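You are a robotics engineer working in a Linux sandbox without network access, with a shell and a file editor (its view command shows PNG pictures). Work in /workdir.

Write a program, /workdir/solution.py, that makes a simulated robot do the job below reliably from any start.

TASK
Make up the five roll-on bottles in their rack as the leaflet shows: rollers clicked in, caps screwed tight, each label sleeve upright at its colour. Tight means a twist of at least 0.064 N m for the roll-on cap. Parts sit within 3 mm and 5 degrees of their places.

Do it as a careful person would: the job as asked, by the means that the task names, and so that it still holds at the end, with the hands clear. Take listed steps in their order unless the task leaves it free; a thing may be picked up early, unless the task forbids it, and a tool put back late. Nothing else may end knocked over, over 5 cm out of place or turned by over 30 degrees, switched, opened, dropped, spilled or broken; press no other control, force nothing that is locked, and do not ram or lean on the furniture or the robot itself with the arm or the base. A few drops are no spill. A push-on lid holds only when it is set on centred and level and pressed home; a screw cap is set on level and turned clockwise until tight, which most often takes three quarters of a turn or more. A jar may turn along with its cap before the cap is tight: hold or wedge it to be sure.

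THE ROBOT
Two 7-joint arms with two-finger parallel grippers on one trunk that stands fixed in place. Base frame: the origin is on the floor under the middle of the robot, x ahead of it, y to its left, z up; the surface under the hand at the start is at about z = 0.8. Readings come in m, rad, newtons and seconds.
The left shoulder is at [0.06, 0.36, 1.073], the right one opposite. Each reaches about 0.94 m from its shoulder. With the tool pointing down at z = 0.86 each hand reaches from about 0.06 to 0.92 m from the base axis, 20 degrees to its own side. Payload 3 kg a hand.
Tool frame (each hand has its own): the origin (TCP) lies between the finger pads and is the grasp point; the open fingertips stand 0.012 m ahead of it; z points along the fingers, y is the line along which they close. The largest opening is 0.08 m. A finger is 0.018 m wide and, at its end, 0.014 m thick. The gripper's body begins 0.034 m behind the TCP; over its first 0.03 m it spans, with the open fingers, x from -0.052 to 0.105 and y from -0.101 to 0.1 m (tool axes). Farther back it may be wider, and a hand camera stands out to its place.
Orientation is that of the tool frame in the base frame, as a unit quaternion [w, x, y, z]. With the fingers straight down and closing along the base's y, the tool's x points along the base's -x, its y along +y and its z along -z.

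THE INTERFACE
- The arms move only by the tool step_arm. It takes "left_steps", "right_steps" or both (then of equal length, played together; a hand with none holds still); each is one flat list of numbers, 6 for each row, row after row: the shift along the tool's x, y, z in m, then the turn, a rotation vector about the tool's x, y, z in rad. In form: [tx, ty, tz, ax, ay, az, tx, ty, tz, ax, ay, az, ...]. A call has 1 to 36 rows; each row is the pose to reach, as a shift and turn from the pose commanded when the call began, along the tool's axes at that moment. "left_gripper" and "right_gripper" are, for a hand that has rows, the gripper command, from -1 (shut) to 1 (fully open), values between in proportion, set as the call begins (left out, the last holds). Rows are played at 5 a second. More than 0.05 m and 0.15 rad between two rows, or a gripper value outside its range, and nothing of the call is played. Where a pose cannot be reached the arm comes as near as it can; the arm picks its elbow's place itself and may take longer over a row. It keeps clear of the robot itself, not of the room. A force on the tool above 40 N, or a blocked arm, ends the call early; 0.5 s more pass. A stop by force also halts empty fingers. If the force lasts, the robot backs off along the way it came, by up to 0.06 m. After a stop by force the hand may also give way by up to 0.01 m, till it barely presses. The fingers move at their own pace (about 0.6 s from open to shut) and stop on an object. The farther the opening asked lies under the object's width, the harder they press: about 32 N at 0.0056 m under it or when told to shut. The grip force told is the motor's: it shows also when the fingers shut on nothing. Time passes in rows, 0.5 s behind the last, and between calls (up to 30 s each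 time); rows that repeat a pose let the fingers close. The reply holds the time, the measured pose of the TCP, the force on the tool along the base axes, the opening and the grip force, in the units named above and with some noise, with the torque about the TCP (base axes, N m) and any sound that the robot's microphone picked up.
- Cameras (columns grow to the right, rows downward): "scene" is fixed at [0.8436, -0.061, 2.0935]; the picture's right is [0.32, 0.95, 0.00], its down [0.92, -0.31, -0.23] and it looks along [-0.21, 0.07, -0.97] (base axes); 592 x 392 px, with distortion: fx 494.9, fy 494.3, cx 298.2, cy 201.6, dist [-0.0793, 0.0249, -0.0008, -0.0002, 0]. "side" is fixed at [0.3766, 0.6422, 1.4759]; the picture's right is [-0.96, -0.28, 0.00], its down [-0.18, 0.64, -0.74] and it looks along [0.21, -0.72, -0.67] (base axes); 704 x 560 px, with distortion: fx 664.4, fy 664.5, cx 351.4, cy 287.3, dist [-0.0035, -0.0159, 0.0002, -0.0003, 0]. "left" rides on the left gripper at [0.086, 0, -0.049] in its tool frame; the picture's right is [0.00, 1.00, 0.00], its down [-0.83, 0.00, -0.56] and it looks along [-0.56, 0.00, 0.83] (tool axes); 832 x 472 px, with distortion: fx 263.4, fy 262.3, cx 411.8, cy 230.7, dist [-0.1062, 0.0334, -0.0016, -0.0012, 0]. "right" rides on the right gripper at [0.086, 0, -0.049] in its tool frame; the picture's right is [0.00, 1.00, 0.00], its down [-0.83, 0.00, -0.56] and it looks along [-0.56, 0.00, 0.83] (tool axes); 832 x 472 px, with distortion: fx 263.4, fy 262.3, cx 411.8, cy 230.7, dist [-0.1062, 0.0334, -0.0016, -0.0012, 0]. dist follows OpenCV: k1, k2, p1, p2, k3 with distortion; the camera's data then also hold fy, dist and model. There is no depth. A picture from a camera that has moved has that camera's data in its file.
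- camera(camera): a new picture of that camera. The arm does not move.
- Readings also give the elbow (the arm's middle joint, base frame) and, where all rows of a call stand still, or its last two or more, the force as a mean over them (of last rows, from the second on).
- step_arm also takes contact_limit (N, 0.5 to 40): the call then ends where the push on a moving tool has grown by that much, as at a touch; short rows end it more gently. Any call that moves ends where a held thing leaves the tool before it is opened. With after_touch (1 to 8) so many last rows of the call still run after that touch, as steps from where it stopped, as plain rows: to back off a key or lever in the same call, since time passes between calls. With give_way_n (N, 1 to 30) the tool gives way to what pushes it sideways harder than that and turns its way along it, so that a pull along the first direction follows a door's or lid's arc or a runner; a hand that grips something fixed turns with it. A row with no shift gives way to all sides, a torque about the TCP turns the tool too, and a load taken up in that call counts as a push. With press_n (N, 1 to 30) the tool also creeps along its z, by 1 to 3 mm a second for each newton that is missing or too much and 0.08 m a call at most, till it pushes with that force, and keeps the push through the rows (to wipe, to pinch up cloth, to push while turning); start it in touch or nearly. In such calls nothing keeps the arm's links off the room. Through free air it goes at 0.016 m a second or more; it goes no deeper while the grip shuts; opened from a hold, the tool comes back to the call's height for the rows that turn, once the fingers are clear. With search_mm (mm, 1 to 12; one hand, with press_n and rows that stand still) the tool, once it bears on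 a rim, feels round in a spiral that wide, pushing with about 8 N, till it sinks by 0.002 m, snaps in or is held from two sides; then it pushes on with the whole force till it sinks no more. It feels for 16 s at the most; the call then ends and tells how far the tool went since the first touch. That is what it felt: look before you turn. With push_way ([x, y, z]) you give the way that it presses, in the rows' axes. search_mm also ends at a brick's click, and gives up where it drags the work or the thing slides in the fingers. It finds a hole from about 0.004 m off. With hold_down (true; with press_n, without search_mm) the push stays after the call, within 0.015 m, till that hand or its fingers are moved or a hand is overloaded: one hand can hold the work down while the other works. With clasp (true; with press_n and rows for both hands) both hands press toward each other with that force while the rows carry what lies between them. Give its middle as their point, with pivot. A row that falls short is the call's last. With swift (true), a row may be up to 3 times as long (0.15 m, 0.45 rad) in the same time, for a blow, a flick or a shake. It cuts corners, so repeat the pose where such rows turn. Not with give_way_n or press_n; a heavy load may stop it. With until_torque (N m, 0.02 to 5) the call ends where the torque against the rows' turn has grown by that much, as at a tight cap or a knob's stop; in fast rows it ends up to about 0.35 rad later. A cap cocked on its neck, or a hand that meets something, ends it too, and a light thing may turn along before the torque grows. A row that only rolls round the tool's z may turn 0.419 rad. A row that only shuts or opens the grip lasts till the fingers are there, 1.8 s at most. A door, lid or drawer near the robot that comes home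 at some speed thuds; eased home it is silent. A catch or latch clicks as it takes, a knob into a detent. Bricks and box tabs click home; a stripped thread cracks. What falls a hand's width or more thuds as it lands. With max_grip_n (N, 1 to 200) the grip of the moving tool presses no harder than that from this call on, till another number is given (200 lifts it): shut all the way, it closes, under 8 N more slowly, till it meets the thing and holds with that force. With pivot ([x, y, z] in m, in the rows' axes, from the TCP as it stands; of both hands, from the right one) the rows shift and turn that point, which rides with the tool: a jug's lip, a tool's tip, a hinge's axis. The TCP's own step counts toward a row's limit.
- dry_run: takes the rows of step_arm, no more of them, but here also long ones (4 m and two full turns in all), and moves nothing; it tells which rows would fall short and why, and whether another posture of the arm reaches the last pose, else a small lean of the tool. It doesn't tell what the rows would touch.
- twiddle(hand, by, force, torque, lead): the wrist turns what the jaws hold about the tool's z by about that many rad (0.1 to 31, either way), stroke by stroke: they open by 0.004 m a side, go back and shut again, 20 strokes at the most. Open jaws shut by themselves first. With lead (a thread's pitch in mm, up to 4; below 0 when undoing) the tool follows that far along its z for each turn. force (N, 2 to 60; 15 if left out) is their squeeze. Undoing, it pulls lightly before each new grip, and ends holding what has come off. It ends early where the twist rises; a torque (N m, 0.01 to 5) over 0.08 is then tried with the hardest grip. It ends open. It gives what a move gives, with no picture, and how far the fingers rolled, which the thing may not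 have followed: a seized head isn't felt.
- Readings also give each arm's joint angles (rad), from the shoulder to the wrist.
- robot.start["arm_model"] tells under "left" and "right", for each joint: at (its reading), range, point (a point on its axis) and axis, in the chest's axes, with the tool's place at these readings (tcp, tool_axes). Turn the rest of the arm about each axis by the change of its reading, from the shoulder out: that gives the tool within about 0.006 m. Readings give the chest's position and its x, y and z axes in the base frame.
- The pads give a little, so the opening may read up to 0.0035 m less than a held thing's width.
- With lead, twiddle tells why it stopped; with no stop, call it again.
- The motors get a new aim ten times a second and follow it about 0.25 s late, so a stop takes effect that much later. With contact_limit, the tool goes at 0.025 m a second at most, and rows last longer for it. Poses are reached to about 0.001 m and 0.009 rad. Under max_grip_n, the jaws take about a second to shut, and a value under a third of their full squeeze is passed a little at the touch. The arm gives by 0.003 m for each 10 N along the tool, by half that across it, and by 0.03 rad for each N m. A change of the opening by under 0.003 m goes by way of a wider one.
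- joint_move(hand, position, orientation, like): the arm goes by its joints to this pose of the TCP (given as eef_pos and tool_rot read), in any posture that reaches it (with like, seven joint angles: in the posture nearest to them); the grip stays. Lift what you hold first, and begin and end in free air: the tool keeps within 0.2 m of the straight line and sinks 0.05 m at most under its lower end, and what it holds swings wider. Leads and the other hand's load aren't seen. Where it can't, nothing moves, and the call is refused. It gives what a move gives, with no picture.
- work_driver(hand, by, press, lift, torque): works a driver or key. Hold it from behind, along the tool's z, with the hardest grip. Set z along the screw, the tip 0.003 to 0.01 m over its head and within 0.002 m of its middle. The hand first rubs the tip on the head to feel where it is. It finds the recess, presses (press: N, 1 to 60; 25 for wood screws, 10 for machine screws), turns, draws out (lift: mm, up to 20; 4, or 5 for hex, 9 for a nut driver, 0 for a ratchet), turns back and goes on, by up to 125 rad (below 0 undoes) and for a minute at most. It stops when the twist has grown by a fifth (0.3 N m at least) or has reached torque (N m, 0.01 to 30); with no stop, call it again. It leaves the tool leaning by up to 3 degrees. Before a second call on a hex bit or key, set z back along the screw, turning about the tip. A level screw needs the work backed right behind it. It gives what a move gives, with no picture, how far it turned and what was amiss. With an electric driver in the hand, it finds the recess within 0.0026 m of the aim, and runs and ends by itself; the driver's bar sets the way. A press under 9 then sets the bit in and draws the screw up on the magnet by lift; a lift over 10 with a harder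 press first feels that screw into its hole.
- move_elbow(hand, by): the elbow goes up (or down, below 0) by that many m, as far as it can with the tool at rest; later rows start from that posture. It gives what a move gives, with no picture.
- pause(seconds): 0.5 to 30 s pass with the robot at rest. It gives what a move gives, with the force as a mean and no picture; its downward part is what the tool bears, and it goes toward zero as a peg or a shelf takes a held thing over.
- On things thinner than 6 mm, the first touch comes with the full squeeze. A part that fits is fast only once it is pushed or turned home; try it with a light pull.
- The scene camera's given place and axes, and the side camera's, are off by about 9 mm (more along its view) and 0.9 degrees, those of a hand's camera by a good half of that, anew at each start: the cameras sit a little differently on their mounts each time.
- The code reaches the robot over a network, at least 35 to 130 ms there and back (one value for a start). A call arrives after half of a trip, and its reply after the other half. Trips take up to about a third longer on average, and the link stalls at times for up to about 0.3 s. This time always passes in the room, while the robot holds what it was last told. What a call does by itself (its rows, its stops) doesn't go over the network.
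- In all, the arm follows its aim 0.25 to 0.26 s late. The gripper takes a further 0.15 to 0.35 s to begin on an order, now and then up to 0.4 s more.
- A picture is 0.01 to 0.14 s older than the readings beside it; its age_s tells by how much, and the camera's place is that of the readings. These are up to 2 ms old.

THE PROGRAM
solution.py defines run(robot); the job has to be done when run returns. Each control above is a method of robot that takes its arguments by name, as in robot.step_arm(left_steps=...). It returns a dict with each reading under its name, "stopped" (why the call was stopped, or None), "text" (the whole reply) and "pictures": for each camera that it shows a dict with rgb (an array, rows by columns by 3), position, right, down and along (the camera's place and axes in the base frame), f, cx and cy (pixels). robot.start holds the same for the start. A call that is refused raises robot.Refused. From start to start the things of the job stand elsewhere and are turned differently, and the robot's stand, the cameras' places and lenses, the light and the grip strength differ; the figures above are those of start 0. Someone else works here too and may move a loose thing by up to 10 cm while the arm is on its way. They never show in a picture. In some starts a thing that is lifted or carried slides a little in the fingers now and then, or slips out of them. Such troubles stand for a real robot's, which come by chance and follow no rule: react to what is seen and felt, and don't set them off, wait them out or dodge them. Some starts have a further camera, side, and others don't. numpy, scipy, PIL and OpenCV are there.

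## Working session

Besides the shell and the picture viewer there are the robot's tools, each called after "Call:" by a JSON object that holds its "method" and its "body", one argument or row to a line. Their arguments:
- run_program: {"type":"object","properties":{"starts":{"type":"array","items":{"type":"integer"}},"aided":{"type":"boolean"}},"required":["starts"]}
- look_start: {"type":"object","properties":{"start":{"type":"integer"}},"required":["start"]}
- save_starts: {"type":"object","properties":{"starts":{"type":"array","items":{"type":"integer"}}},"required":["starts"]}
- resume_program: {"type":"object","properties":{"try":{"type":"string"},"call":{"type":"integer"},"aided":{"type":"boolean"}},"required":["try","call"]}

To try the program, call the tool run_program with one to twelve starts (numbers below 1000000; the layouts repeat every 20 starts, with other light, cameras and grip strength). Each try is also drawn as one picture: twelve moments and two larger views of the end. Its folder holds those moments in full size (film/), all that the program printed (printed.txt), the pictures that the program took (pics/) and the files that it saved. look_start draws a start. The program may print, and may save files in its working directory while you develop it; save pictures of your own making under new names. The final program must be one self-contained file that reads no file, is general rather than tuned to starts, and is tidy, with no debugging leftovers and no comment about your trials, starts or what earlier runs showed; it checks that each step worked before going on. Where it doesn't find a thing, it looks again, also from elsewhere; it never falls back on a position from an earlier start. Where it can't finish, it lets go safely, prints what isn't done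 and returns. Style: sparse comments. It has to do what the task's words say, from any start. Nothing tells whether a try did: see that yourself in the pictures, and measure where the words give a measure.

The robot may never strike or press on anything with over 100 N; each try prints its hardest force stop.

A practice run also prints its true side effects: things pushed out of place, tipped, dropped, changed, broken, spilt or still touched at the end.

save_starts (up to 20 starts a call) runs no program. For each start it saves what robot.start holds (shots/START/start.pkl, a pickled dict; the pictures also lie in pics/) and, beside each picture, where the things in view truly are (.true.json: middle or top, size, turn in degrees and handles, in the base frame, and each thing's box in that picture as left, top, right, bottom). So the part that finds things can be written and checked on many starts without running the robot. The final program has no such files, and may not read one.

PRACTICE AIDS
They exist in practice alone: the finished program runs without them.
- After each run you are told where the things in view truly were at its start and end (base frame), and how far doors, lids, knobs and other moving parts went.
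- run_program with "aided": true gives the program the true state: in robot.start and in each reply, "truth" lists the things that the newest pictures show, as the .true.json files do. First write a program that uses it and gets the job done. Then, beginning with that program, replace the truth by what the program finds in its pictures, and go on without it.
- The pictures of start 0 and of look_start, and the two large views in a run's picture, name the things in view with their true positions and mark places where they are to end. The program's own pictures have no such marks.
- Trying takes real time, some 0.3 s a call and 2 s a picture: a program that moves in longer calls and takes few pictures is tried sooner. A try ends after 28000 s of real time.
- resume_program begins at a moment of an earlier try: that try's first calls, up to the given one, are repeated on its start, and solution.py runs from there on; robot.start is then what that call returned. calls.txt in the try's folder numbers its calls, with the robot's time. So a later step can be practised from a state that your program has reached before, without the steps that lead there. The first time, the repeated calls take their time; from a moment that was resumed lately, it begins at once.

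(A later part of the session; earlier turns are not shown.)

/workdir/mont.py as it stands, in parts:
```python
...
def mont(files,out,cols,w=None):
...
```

View /workdir/tmp/a.png

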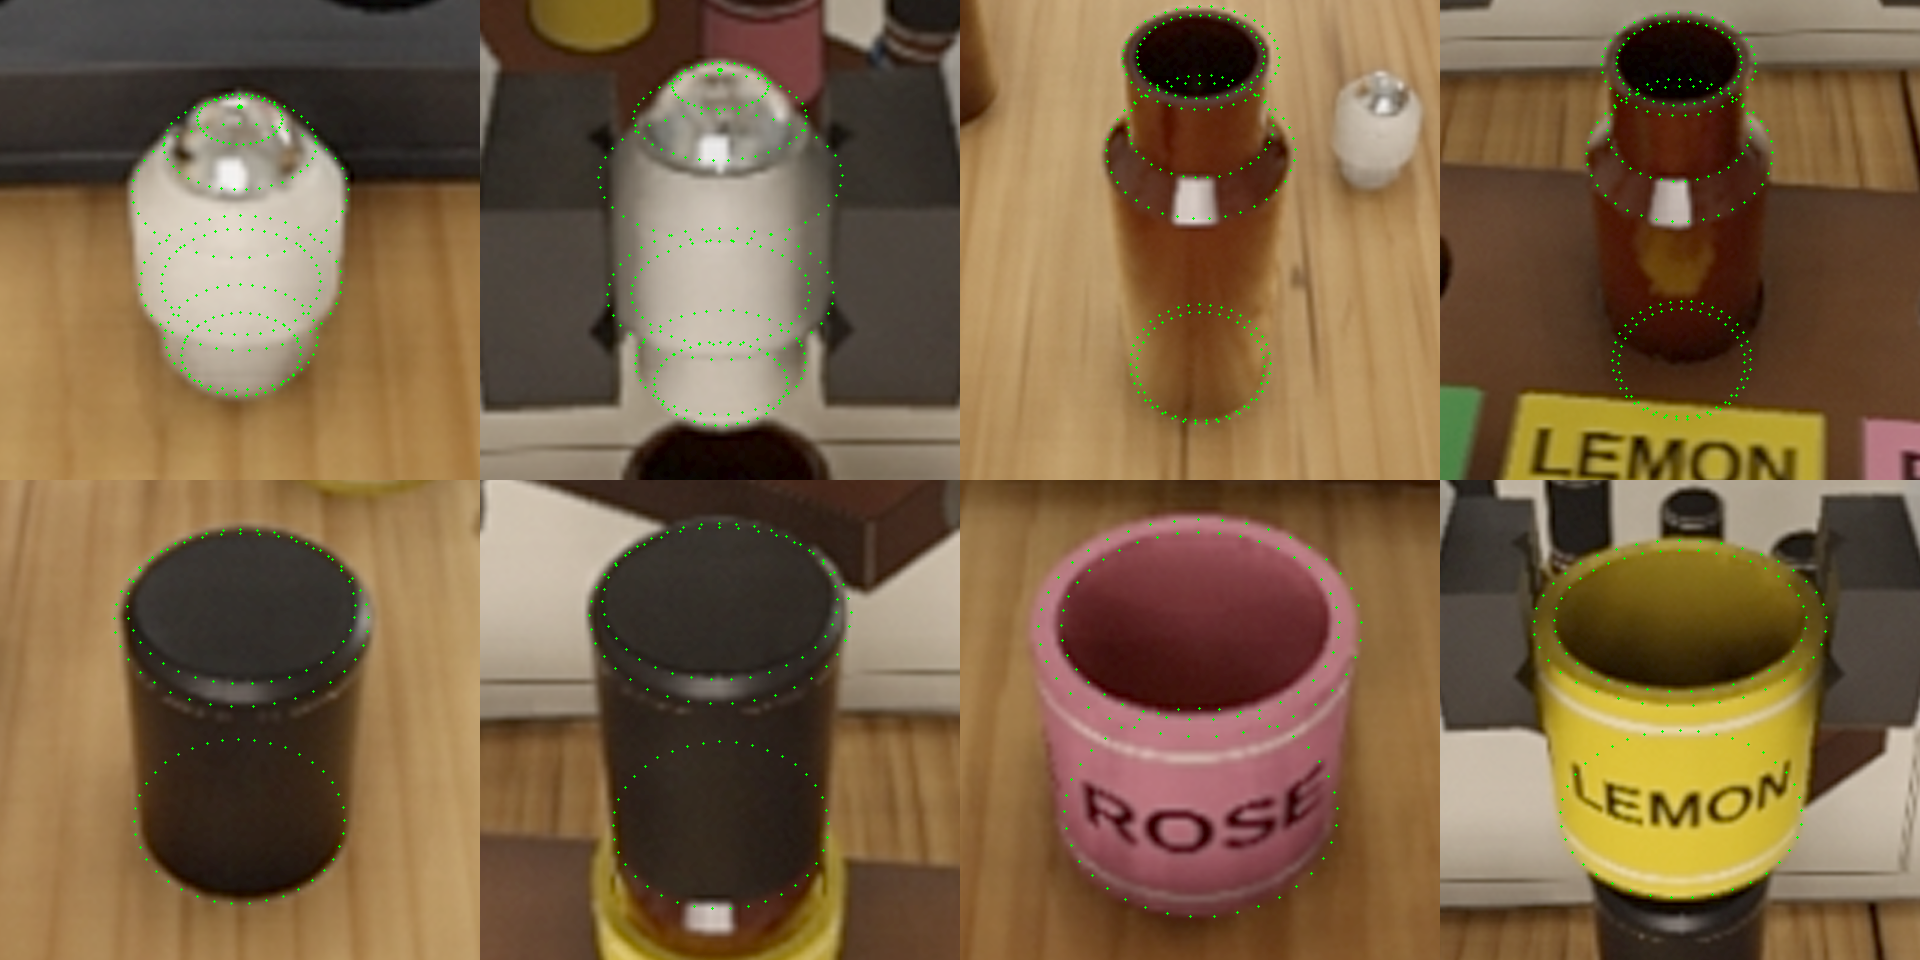

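```bash
cd /workdir && ls && cat src/a_head.py src/b_view.py
```

```text
ba0.py
base.py
geo.py
mont.py
pics
rackfit0.py
rackfit1.py
runs
shots
solution.py
src
start0
t_rack.py
tmp
"""Make up five roll-on bottles in their rack: bottles, rollers, caps, then label sleeves."""
from dataclasses import dataclass, field

import cv2
import numpy as np
from scipy.ndimage import gaussian_filter1d
from scipy.optimize import least_squares, linear_sum_assignment
from scipy.spatial.transform import Rotation

MM = 1e-3
UP = np.array([0.0, 0.0, 1.0])
TOOL_DOWN = np.diag([-1.0, 1.0, -1.0])
CAMERA_PLACE = np.array([0.086, 0.0, -0.049])
CAMERA_AXES = np.array([[0, 1, 0], [-0.8269, 0, -0.5624], [-0.5624, 0, 0.8269]]).T
TIP, PALM = 12 * MM, 34 * MM

RACK_HALF = np.array([130, 33]) * MM
RACK_HEIGHT, HOLE_FLOOR = 28 * MM, 8 * MM
HOLE_PITCH, HOLE_ROW, HOLE_RADIUS = 50 * MM, 8 * MM, 12.6 * MM
LABEL_ROW, LABEL_HALF = -21 * MM, np.array([22.1, 9.0]) * MM

HUES = {"purple": (283, 28), "green": (112, 35), "yellow": (52, 8), "pink": (354, 13), "blue": (205, 28)}


def unit(v):
    return v / np.maximum(np.linalg.norm(v, axis=-1, keepdims=True), 1e-12)


def ramp(x, zero, one):
    return np.clip((x - zero) / (one - zero), 0, 1)


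def wrap(angle):
    return (angle + np.pi) % (2 * np.pi) - np.pi


def spin(yaw):
    return Rotation.from_euler("z", yaw).as_matrix()


def turned(vector):
    return Rotation.from_rotvec(vector).as_matrix()


def apart(a, b):
    return np.linalg.norm(np.asarray(a)[..., :2] - np.asarray(b)[..., :2], axis=-1)


def at(point, z):
    return np.array([point[0], point[1], z])


def grid(low, high, step, z):
    x, y = np.meshgrid(np.arange(low[0], high[0] + 1e-9, step), np.arange(low[1], high[1] + 1e-9, step),
                       indexing="ij")
    return np.dstack([x, y, np.full(x.shape, z)])


class View:
    """A picture from a hand camera; mount holds the six corrections to that camera's given pose."""

    def __init__(self, picture, offset, mount, gap):
        self.rgb = np.ascontiguousarray(picture["rgb"], np.uint8)
        self.focal = np.array([picture["f"], picture.get("fy", picture["f"])])
        self.middle = np.array([picture["cx"], picture["cy"]])
        self.dist = np.array(picture.get("dist", np.zeros(5)), float)
        u, _, vt = np.linalg.svd(np.array([picture["right"], picture["down"], picture["along"]]).T)
        self.given = np.array(picture["position"]) + offset, u @ vt
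        self.mount, self.gap = mount, gap
        self.maps = {}

    def pose(self, mount=None):
        mount = self.mount if mount is None else mount
        place, axes = self.given
        return place + axes @ mount[:3], axes @ turned(mount[3:])

    @property
    def eye(self):
        return self.pose()[0]

    def project(self, points, mount=None):
        place, axes = self.pose(mount)
        local = (points - place) @ axes
        depth = np.maximum(local[..., 2], 1e-3)
        x, y = local[..., 0] / depth, local[..., 1] / depth
        k1, k2, p1, p2, k3 = self.dist
        r = np.minimum(x * x + y * y, 5.0)
        gain = 1 + r * (k1 + r * (k2 + r * k3))
        bent = [x * gain + 2 * p1 * x * y + p2 * (r + 2 * x * x), y * gain + p1 * (r + 2 * y * y) + 2 * p2 * x * y]
        return np.stack(bent, -1) * self.focal + self.middle

    def rays(self, pixels):
        flat = ((pixels - self.middle) / self.focal).reshape(-1, 1, 2)
        flat = cv2.undistortPointsIter(flat, np.eye(3), self.dist, None, None, (3, 40, 1e-9)).reshape(-1, 2)
        return unit(np.c_[flat, np.ones(len(flat))] @ self.pose()[1].T)

    def sample(self, name, pixels):
        if name not in self.maps:
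            self.maps[name] = self.draw(name)
        flat = np.clip(pixels, -9, 9999).reshape(-1, 2).astype(np.float32)
        block = np.pad(flat, ((0, 1024 - len(flat) % 1024), (0, 0))).reshape(-1, 1024, 2)
        image = self.maps[name]
        values = cv2.remap(image, block, None, cv2.INTER_CUBIC if name == "rgb" else cv2.INTER_LINEAR)
        return values.reshape(-1, *image.shape[2:])[:len(flat)].reshape(*pixels.shape[:-1], *image.shape[2:])

    def draw(self, name):
        if name == "rgb":
            return self.rgb.astype(np.float32)
        return self.free_of_gripper() if name == "free" else likeness(self.rgb, name)

    def free_of_gripper(self):
        place, axes = self.given
        tool = axes @ CAMERA_AXES.T
        mask = np.zeros(self.rgb.shape[:2], np.float32)
        palm = self.project(place + tool @ ([0.022, 0, -0.032] - CAMERA_PLACE))
        mask[4:min(int(palm[1]), len(mask) - 4), 4:-4] = 1
        for side in (-1, 1):
            for section in ([(-1, 14), (17, 14), (-1, -10), (21, -10)], [(0, -8), (21, -5), (33, -20), (33, -40), (8, -40)]):
                corners = np.array([[x * MM, side * (self.gap / 2 + y * MM), z * MM] for y, z in section for x in (-12, 12)])
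                hull = cv2.convexHull(self.project(place + (corners - CAMERA_PLACE) @ tool.T).round().astype(np.int32))
                cv2.fillConvexPoly(mask, hull, 0)
        return mask

    def shows(self, points, parts=()):
        """Which points lie in the picture, hidden neither by the gripper nor by the given parts."""
        seen = self.sample("free", self.project(points)) > 0.5
        for part in parts:
            seen &= ~part.hides(self.eye, points)
        return seen

    def across(self, points, tangents, outward):
        """Pixels of contour points and the outward normals of the contour there."""
        pixels = self.project(points)
        along = unit(self.project(points + tangents * 1e-4) - pixels)
        normals = np.stack([-along[..., 1], along[..., 0]], -1)
        sign = ((self.project(points + outward * 1e-4) - pixels) * normals).sum(-1, keepdims=True)
        return pixels, np.where(sign < 0, -normals, normals)

    def edges(self, pixels, normals, reach, brighter=False):
        """The strongest nearby edge along each normal: its pixel and whether there is one."""
        steps = np.arange(-reach - 2, reach + 2.01, 0.25)
        colours = self.sample("rgb", pixels[:, None] + steps[:, None] * normals[:, None])
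        slope = gaussian_filter1d(colours, 2.5, axis=1, order=1) * 4
        strength = slope.mean(2) if brighter else np.sqrt((slope ** 2).mean(2))
        inner = strength[:, 8:-8]
        peaks = (inner >= strength[:, 7:-9]) & (inner >= strength[:, 9:-7])
        best = (inner * peaks * np.exp(-(steps[8:-8] / reach) ** 2)).argmax(1) + 8
        before, peak, after = (strength[np.arange(len(best)), best + k] for k in (-1, 0, 1))
        shift = steps[best] + 0.25 * np.clip(0.5 * (before - after) / (before - 2 * peak + after - 1e-6), -1, 1)
        return pixels + shift[:, None] * normals, (peak > 2.5) & (peak >= before) & (peak >= after)


def likeness(rgb, name):
    """How much each pixel looks like the named material, from 0 to 1."""
    hue, saturation, value = cv2.split(cv2.cvtColor(rgb.astype(np.float32) / 255, cv2.COLOR_RGB2HSV))
    if name in HUES:
        middle, width = HUES[name]
        like = ramp(abs((hue - middle + 180) % 360 - 180), 1.4 * width, 0.8 * width) * ramp(saturation, 0.08, 0.2)
    else:
        like = ramp(value, 0.6, 0.4)
    return like.astype(np.float32)
```

```bash
cd /workdir && cat src/c_rack.py t_rack.py base.py solution.py mont.py
```

```text
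def rack_contours():
    """Edge points of the holes and labels on the rack's top, their normals toward the brighter side, their hole."""
    rows = []
    for hole in range(5):
        x = (hole - 2) * HOLE_PITCH
        for angle in np.arange(20) * np.pi / 10:
            c, s = np.cos(angle), np.sin(angle)
            rows.append([x + HOLE_RADIUS * c, HOLE_ROW + HOLE_RADIUS * s, 0, c, s, 0, hole])
        for side in (-1, 1):
            for t in np.linspace(-0.88, 0.88, 12):
                rows.append([x + t * LABEL_HALF[0], LABEL_ROW + side * LABEL_HALF[1], 0.35 * MM, 0, -side, 0, -1])
            for t in (-0.8, -0.65, -0.5, 0.5, 0.65, 0.8):
                rows.append([x + side * LABEL_HALF[0], LABEL_ROW + t * LABEL_HALF[1], 0.35 * MM, -side, 0, 0, -1])
    rows = np.array(rows)
    return rows[:, :3], rows[:, 3:6], rows[:, 6]


RACK_POINTS, RACK_NORMALS, RACK_POINT_HOLE = rack_contours()
LABEL_SPOTS = np.array([[[(hole - 2) * HOLE_PITCH + x * MM, LABEL_ROW + y * MM, 0]
                         for x in (-17, 0, 17) for y in (-5.5, 5.5)] for hole in range(5)])
BODY_SPOTS = np.array([[x * HOLE_PITCH / 2, y * MM, 0] for x in range(-5, 6) for y in (-4, 10, 24)])


@dataclass
class Rack:
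    top: np.ndarray
    yaw: float

    def world(self, local):
        return self.top + np.asarray(local) @ spin(self.yaw).T

    def hole(self, index):
        return self.world([(index - 2) * HOLE_PITCH, HOLE_ROW, 0])

    def distance(self, points):
        local = (np.asarray(points) - self.top) @ spin(self.yaw)
        return np.linalg.norm(np.maximum(abs(local[..., :2]) - RACK_HALF, 0), axis=-1)


def mean_likeness(views, name, points, parts=()):
    """Likeness at the points, averaged over the last axis and over the views that show them."""
    total = weight = 0
    for view in views:
        seen = view.shows(points, parts)
        total = total + (view.sample(name, view.project(points)) * seen).sum(-1)
        weight = weight + seen.sum(-1)
    return total / (weight + 0.5)


def label_colours(views, rack):
    scores = np.array([mean_likeness(views, name, rack.world(LABEL_SPOTS)) for name in HUES]).T
    return [list(HUES)[k] for k in linear_sum_assignment(-scores)[1]]


def search_rack(views, z):
    """The pose at which five labels of five colours lie beside a dark bar."""
    spots = grid((0.3, -0.7), (1.0, 0.7), 3 * MM, z).reshape(-1, 1, 3)
    marks = np.max([mean_likeness(views, name, spots) for name in ("purple", "blue")], 0)
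    seeds = spots[np.argsort(-marks)[:min(400, (marks > 0.25).sum())], 0]
    best, found = 0.2, None
    for yaw in np.radians(np.arange(0, 360, 3)) if len(seeds) else ():
        labels = LABEL_SPOTS @ spin(yaw).T
        tops = (seeds[:, None] - labels.mean(1)).reshape(-1, 3)
        dark = mean_likeness(views, "dark", tops[:, None] + BODY_SPOTS @ spin(yaw).T)
        tops, dark = tops[dark > 0.5], dark[dark > 0.5]
        if len(tops):
            score = dark * np.mean([mean_likeness(views, name, tops[:, None, None] + labels).max(1) for name in HUES], 0)
            if score.max() > best:
                best, found = score.max(), Rack(tops[score.argmax()], yaw)
    return found


def rack_edges(view, rack, reach, parts):
    points, normals = rack.world(RACK_POINTS), RACK_NORMALS @ spin(rack.yaw).T
    pixels, across = view.across(points, np.cross(normals, UP), normals)
    found, good = view.edges(pixels, across, reach, brighter=True)
    seen = view.shows(points, parts)
    return found, across, good & seen, seen.sum()


def align_rack(view, rack, parts=(), span=12 * MM):
    """Slide and turn the rack to where its edges meet the most contrast."""
    seen = view.shows(rack.world(RACK_POINTS), parts)
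    shifts = grid((-span, -span), (span, span), 1.2 * MM, 0).reshape(-1, 1, 3)
    best, found = 0, rack
    for yaw in rack.yaw + np.radians(np.arange(-4, 4.1, 1)) if seen.any() else ():
        points, normals = Rack(rack.top, yaw).world(RACK_POINTS[seen]), RACK_NORMALS[seen] @ spin(yaw).T
        across = view.across(points, np.cross(normals, UP), normals)[1]
        pixels = view.project(points + shifts)
        step = (view.sample("rgb", pixels + 1.5 * across) - view.sample("rgb", pixels - 1.5 * across)).mean(-1)
        score = np.clip(step, -15, 40).mean(1)
        if score.max() > best:
            best, found = score.max(), Rack(rack.top + shifts[score.argmax(), 0], yaw)
    return found


def fit_rack(view, rack, parts=()):
    """The rack's exact pose near the given one, or None if it is not there."""
    rack = align_rack(view, rack, parts)
    for reach in (3, 2, 1.5):
        found, across, good, seen = rack_edges(view, rack, reach, parts)
        if good.sum() < 25:
            return None

        def errors(x):
            moved = Rack(rack.top + at(x, 0) * MM, rack.yaw + x[2] / 100)
            return np.r_[((view.project(moved.world(RACK_POINTS)) - found) * across).sum(1)[good] + x[3], x[3]]

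        fit = least_squares(errors, np.zeros(4), loss="cauchy", f_scale=0.3)
        rack = Rack(rack.top + at(fit.x, 0) * MM, rack.yaw + fit.x[2] / 100)
    return rack if (abs(fit.fun) < 0.6).sum() > 0.55 * seen else None


def calibrate(views, rack):
    """Fit the camera's mount and the rack's height to views of the rack; True if they all agree."""
    racks = [align_rack(view, rack, span=18 * MM) for view in views]
    mount, x = views[0].mount, np.r_[views[0].mount, rack.top, rack.yaw, 0, 0]
    for reach in (5, 4, 3, 2, 1.5):
        edges = [rack_edges(view, guess, reach, ()) for view, guess in zip(views, racks)]

        def errors(x):
            points = Rack(x[6:9], x[9]).world(RACK_POINTS)
            swell = np.where(RACK_POINT_HOLE < 0, x[10], x[11])
            return [(((view.project(points, x[:6]) - found) * across).sum(1) + swell)[good]
                    for view, (found, across, good, _) in zip(views, edges)]

        x = least_squares(lambda x: np.concatenate(errors(x) + [x[:6] * 30, x[10:]]), x, loss="cauchy",
                          f_scale=reach / 5, x_scale=np.r_[np.full(10, MM), 1, 1]).x
        mount[:] = x[:6]
        racks = [Rack(x[6:9], x[9])] * len(views)
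    agree = [(abs(error) < 0.6).sum() / max(edge[3], 60) for error, edge in zip(errors(x), edges)]
    return racks[0], min(agree) > 0.55


import glob,pickle,time
exec(''.join(open(f).read() for f in sorted(glob.glob('src/[a-c]_*.py'))))
np.set_printoptions(suppress=True,precision=2,linewidth=170)
out={}
for f in sorted(glob.glob('runs/013*/log.pkl')):
    L=pickle.load(open(f,'rb'))
    for h in ('left','right'):
        S=[l for l in L if l[0]==h];m=np.zeros(6)
        off=np.mean([l[2][0]+l[2][1]@CAMERA_PLACE-l[1]['position'] for l in S],0)
        V=[View(l[1],off,m,.08) for l in S];t=time.time()
        r=search_rack(V[:3],.828);t1=time.time()
        r2,ok=calibrate(V[3:7],r);t2=time.time()
        fs=[fit_rack(v,r2) for v in V[2:7]]
        print(f[14:17],h[0],r2.top*1e3,round(np.degrees(wrap(r2.yaw)),2),ok,m*1e3,''.join(c[0] for c in label_colours(V[3:7],r2)),[q and round(float(apart(q.top,r2.top))*1e3,2) for q in fs],'%.1f %.1f %.1f'%(t1-t,t2-t1,time.time()-t2))
        out[f,h]=(off,m,r2.top,r2.yaw)
pickle.dump(out,open('tmp/cals.pkl','wb'))
import time, pickle
import numpy as np
from scipy.spatial.transform import Rotation as Rot

np.set_printoptions(suppress=True)
DOWN = np.diag([-1.0, 1.0, -1.0])
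def tool(yaw=0.0, pitch=0.0, roll=0.0):
    return Rot.from_euler('ZYX', [yaw, -pitch, roll]).as_matrix() @ DOWN

class R:
    def __init__(s, robot):
        s.r = robot; s.last = dict(robot.start); s.log = []
    def upd(s, d):
        s.last.update({k: v for k, v in d.items()}); return d
    def pose(s, h):
        q = s.last[h + '_tool_rot']
        return np.array(s.last[h + '_eef_pos']), Rot.from_quat([q[1], q[2], q[3], q[0]]).as_matrix()
    def move(s, h, p=None, M=None, grip=None, v=0.04, w=0.13, hold=0, **kw):
        p0, M0 = s.pose(h)
        p = p0 if p is None else np.array(p, float); M = M0 if M is None else M
        d = M0.T @ (p - p0); a = Rot.from_matrix(M0.T @ M).as_rotvec()
        n = int(max(1, np.ceil(np.linalg.norm(d) / v), np.ceil(np.linalg.norm(a) / w)))
        rows = [np.r_[d, a] * min(1, (i + 1) / n) for i in range(n + hold)]
        args = {h + '_steps': [float(x) for x in np.ravel(rows)]}
        if grip is not None: args[h + '_gripper'] = float(np.clip(grip / 0.04 - 1, -1, 1))
        return s.upd(s.r.step_arm(**args, **kw))
    def pic(s, h):
        d = s.upd(s.r.camera(camera=h))
        s.log.append((h, d['pictures'][h], s.pose(h) if h in ('left', 'right') else None, d.get('truth')))
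        return d
    def save(s, name='log.pkl'):
        pickle.dump(s.log, open(name, 'wb'))

class X(R):
    def __init__(s, robot):
        super().__init__(robot); s.f=open('out.txt','w')
    def pr(s,tag,h,d=None):
        d=d or s.last; P,M=s.pose(h)
        extra=[l.replace('the force on the tool changed by as much as was asked; the commanded pose now lies on the row\'s line, as far along as the tool got','CONTACT') for l in d['text'].split('\n') if not l.startswith(('time','left_','right_','chest','left joints','right joints'))]
        tr=[(t['name'][-6:],t['centre'],t['yaw'],t['tilt']) for t in d.get('truth') or [] if np.hypot(*(np.array(t['centre'])-P)[:2])<.02 and 'rack' not in t['name']]
        print(tag,d.get('time'),np.round(P*1e3,1),'yaw %.2f'%np.arctan2(-M[1,0],-M[0,0]),d[h+'_contact_force'],d[h+'_torque'][2],d[h+'_finger_gap'],d[h+'_gripper_force'],*extra,*tr,file=s.f,flush=True)
    def servo(s,h,p,M=None):
        for i in range(4):
            s.move(h,p,M,hold=2)
            if np.linalg.norm((s.pose(h)[0]-p)[:2])<.00025: break
    def pick(s,h,xy,z,yaw=0,up=.97,w=.045):
        s.move(h,[*xy,up],tool(yaw),grip=w); s.servo(h,[*xy,z+.03],tool(yaw)); s.move(h,[*xy,z],tool(yaw),v=.01); s.pr('pre',h)
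        s.move(h,grip=0,hold=4); s.pr('grip',h); s.move(h,[*xy,up],tool(yaw)); s.pr('lift',h)
def hole(k): return np.array([.71805-.00476*k,.00065-.04977*k])
import time, pickle
import numpy as np
from scipy.spatial.transform import Rotation as Rot

np.set_printoptions(suppress=True)
DOWN = np.diag([-1.0, 1.0, -1.0])
def tool(yaw=0.0, pitch=0.0, roll=0.0):
    return Rot.from_euler('ZYX', [yaw, -pitch, roll]).as_matrix() @ DOWN

class R:
    def __init__(s, robot):
        s.r = robot; s.last = dict(robot.start); s.log = []
    def upd(s, d):
        s.last.update({k: v for k, v in d.items()}); return d
    def pose(s, h):
        q = s.last[h + '_tool_rot']
        return np.array(s.last[h + '_eef_pos']), Rot.from_quat([q[1], q[2], q[3], q[0]]).as_matrix()
    def move(s, h, p=None, M=None, grip=None, v=0.04, w=0.13, hold=0, **kw):
        p0, M0 = s.pose(h)
        p = p0 if p is None else np.array(p, float); M = M0 if M is None else M
        d = M0.T @ (p - p0); a = Rot.from_matrix(M0.T @ M).as_rotvec()
        n = int(max(1, np.ceil(np.linalg.norm(d) / v), np.ceil(np.linalg.norm(a) / w)))
        rows = [np.r_[d, a] * min(1, (i + 1) / n) for i in range(n + hold)]
        args = {h + '_steps': [float(x) for x in np.ravel(rows)]}
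        if grip is not None: args[h + '_gripper'] = float(np.clip(grip / 0.04 - 1, -1, 1))
        return s.upd(s.r.step_arm(**args, **kw))
    def pic(s, h):
        d = s.upd(s.r.camera(camera=h))
        s.log.append((h, d['pictures'][h], s.pose(h) if h in ('left', 'right') else None, d.get('truth')))
        return d
    def save(s, name='log.pkl'):
        pickle.dump(s.log, open(name, 'wb'))

class X(R):
    def __init__(s, robot):
        super().__init__(robot); s.f=open('out.txt','w')
    def pr(s,tag,h,d=None):
        d=d or s.last; P,M=s.pose(h)
        extra=[l.replace('the force on the tool changed by as much as was asked; the commanded pose now lies on the row\'s line, as far along as the tool got','CONTACT') for l in d['text'].split('\n') if not l.startswith(('time','left_','right_','chest','left joints','right joints'))]
        tr=[(t['name'][-6:],t['centre'],t['yaw'],t['tilt']) for t in d.get('truth') or [] if np.hypot(*(np.array(t['centre'])-P)[:2])<.02 and 'rack' not in t['name']]
        print(tag,d.get('time'),np.round(P*1e3,1),'yaw %.2f'%np.arctan2(-M[1,0],-M[0,0]),d[h+'_contact_force'],d[h+'_torque'][2],d[h+'_finger_gap'],d[h+'_gripper_force'],*extra,*tr,file=s.f,flush=True)
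    def servo(s,h,p,M=None):
        for i in range(4):
            s.move(h,p,M,hold=2)
            if np.linalg.norm((s.pose(h)[0]-p)[:2])<.00025: break
    def pick(s,h,xy,z,yaw=0,up=.97,w=.045):
        s.move(h,[*xy,up],tool(yaw),grip=w); s.servo(h,[*xy,z+.03],tool(yaw)); s.move(h,[*xy,z],tool(yaw),v=.01); s.pr('pre',h)
        s.move(h,grip=0,hold=4); s.pr('grip',h); s.move(h,[*xy,up],tool(yaw)); s.pr('lift',h)
def hole(k): return np.array([.71805-.00476*k,.00065-.04977*k])

def run(robot):
    r = R(robot)
    T=robot.start['truth']; C=np.array([t for t in T if 'rack' in t['name']][0]['centre'][:2])
    rng=np.random.default_rng(int(C[0]*1e5))
    def shot(h,p,yaw=0,pitch=0):
        S=np.array([.06,.36 if h=='left' else -.36]); d=np.array(p[:2])-S; d*=min(1,.76/np.linalg.norm(d))
        r.move(h,[*(S+d),p[2]],tool(yaw,pitch),hold=2); r.pic(h)
    for h,s in (('left',1),('right',-1)): r.move(h,[.42,.42*s,1.1])
    for h,s in (('left',1),('right',-1)):
        for y in (.38,.22,.06): shot(h,[.58,s*y,1.02])
        shot(h,[C[0]-.03,C[1],.94],0,-.5)
        shot(h,[C[0]-.02,C[1],.93],1.3)
        shot(h,[C[0]-.02,C[1],.93],-1.3)
        shot(h,[C[0]-.02,C[1],.91],0)
        al={tuple(t['centre']):t for l in r.log for t in l[3] if 'rack' not in t['name']}
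        c=[t for t in al.values() if np.hypot(t['centre'][0]-.06,t['centre'][1]-.36*s)<.75]
        for n in ('bottle','insert','cap','sleeve'):
            k=[t for t in c if t['name'].endswith(n)]
            if k: shot(h,[*k[rng.integers(len(k))]['centre'][:2],.9],rng.uniform(-1.2,1.2))
        r.move(h,[.42,.42*s,1.1],tool())
    r.save()
import sys,cv2,numpy as np
def mont(files,out,cols,w=None):
    ims=[cv2.imread(f) if isinstance(f,str) else f for f in files]
    ims=[i for i in ims if i is not None]
    if w: ims=[cv2.resize(i,(w,int(i.shape[0]*w/i.shape[1])),interpolation=cv2.INTER_AREA if w<i.shape[1] else cv2.INTER_CUBIC) for i in ims]
    H=max(i.shape[0] for i in ims);W=max(i.shape[1] for i in ims)
    rows=(len(ims)+cols-1)//cols
    M=np.zeros((rows*H,cols*W,3),np.uint8)
    for k,i in enumerate(ims): M[k//cols*H:k//cols*H+i.shape[0],k%cols*W:k%cols*W+i.shape[1]]=i
    cv2.imwrite(out,M)
if __name__=='__main__':
    mont(sys.argv[4:],sys.argv[1],int(sys.argv[2]),int(sys.argv[3]) or None)
```

```bash
cd /workdir && python -c "
import pickle,cv2,numpy as np
from mont import mont
L=pickle.load(open('runs/013_start103/log.pkl','rb'))
print(len(L),[l[0] for l in L])
mont([cv2.rotate(l[1]['rgb'][...,::-1].copy(),cv2.ROTATE_180) for l in L if l[0]=='left'][:8],'tmp/m.png',2)
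print(L[0][3][:3])
print([k for k in L[0][1]])
"; ls shots/3 shots/3/pics; cat shots/3/pics/*scene*true.json | head -c 1500
```

```text
21 ['left', 'left', 'left', 'left', 'left', 'left', 'left', 'left', 'left', 'left', 'left', 'right', 'right', 'right', 'right', 'right', 'right', 'right', 'right', 'right', 'right']
[{'name': 'bottle rack', 'centre': [0.788, 0.086, 0.814], 'size': [0.26, 0.066, 0.028], 'yaw': -88.0, 'tilt': 0, 'foot_top_z': [0.8, 0.828]}, {'name': 'roll-on bottle', 'centre': [0.598, 0.259, 0.834], 'size': [0.024, 0.024, 0.068], 'yaw': -90.0, 'tilt': 0, 'foot_top_z': [0.8, 0.868]}, {'name': 'purple label sleeve', 'centre': [0.663, 0.035, 0.813], 'size': [0.029, 0.029, 0.026], 'yaw': -85.0, 'tilt': 0, 'foot_top_z': [0.8, 0.826]}]
['position', 'right', 'down', 'along', 'f', 'cx', 'cy', 'fy', 'dist', 'model', 'age_s', 'rgb']
shots/3:
pics
start.pkl

shots/3/pics:
000_left.json
000_left.png
000_left.true.json
000_right.json
000_right.png
000_right.true.json
000_scene.json
000_scene.png
000_scene.true.json
000_side.json
000_side.png
000_side.true.json
{"time_s": 0.0, "things": [{"name": "bottle rack", "centre": [0.788, 0.086, 0.814], "size": [0.26, 0.066, 0.028], "yaw": -88.0, "tilt": 0, "foot_top_z": [0.8, 0.828], "box": [215, 104, 327, 140]}, {"name": "roll-on bottle", "centre": [0.598, 0.259, 0.834], "size": [0.024, 0.024, 0.068], "yaw": -90.0, "tilt": 0, "foot_top_z": [0.8, 0.868], "box": [190, 196, 205, 208]}, {"name": "purple label sleeve", "centre": [0.663, 0.035, 0.813], "size": [0.029, 0.029, 0.026], "yaw": -85.0, "tilt": 0, "foot_top_z": [0.8, 0.826], "box": [287, 167, 300, 181]}, {"name": "roll-on bottle", "centre": [0.657, 0.331, 0.834], "size": [0.024, 0.024, 0.068], "yaw": 135.0, "tilt": 0, "foot_top_z": [0.8, 0.868], "box": [158, 172, 175, 184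]}, {"name": "green label sleeve", "centre": [0.703, 0.222, 0.813], "size": [0.029, 0.029, 0.026], "yaw": -111.0, "tilt": 0, "foot_top_z": [0.8, 0.826], "box": [207, 152, 221, 165]}, {"name": "roll-on bottle", "centre": [0.738, 0.339, 0.834], "size": [0.024, 0.024, 0.068], "yaw": 154.0, "tilt": 0, "foot_top_z": [0.8, 0.868], "box": [154, 137, 171, 152]}, {"name": "yellow label sleeve", "centre": [0.717, -0.021, 0.813], "size": [0.029, 0.029, 0.026], "yaw": 95.0, "tilt": 0, "foot_top_z": [0.8, 0.826], "box": [309, 143, 322, 158]}, {"name": "roll-on bottle", "centre": [0.703, 0.28, 0.834], "size": [0.024, 0.024, 0.068], "yaw": -88.0, "tilt": 0, "foot_top_z": [0.8, 0.868], "box": [180, 152, 196, 165]}, {"name": "pink label sleeve", "centre": [0.691, 0.084, 0.813], "size": 
```

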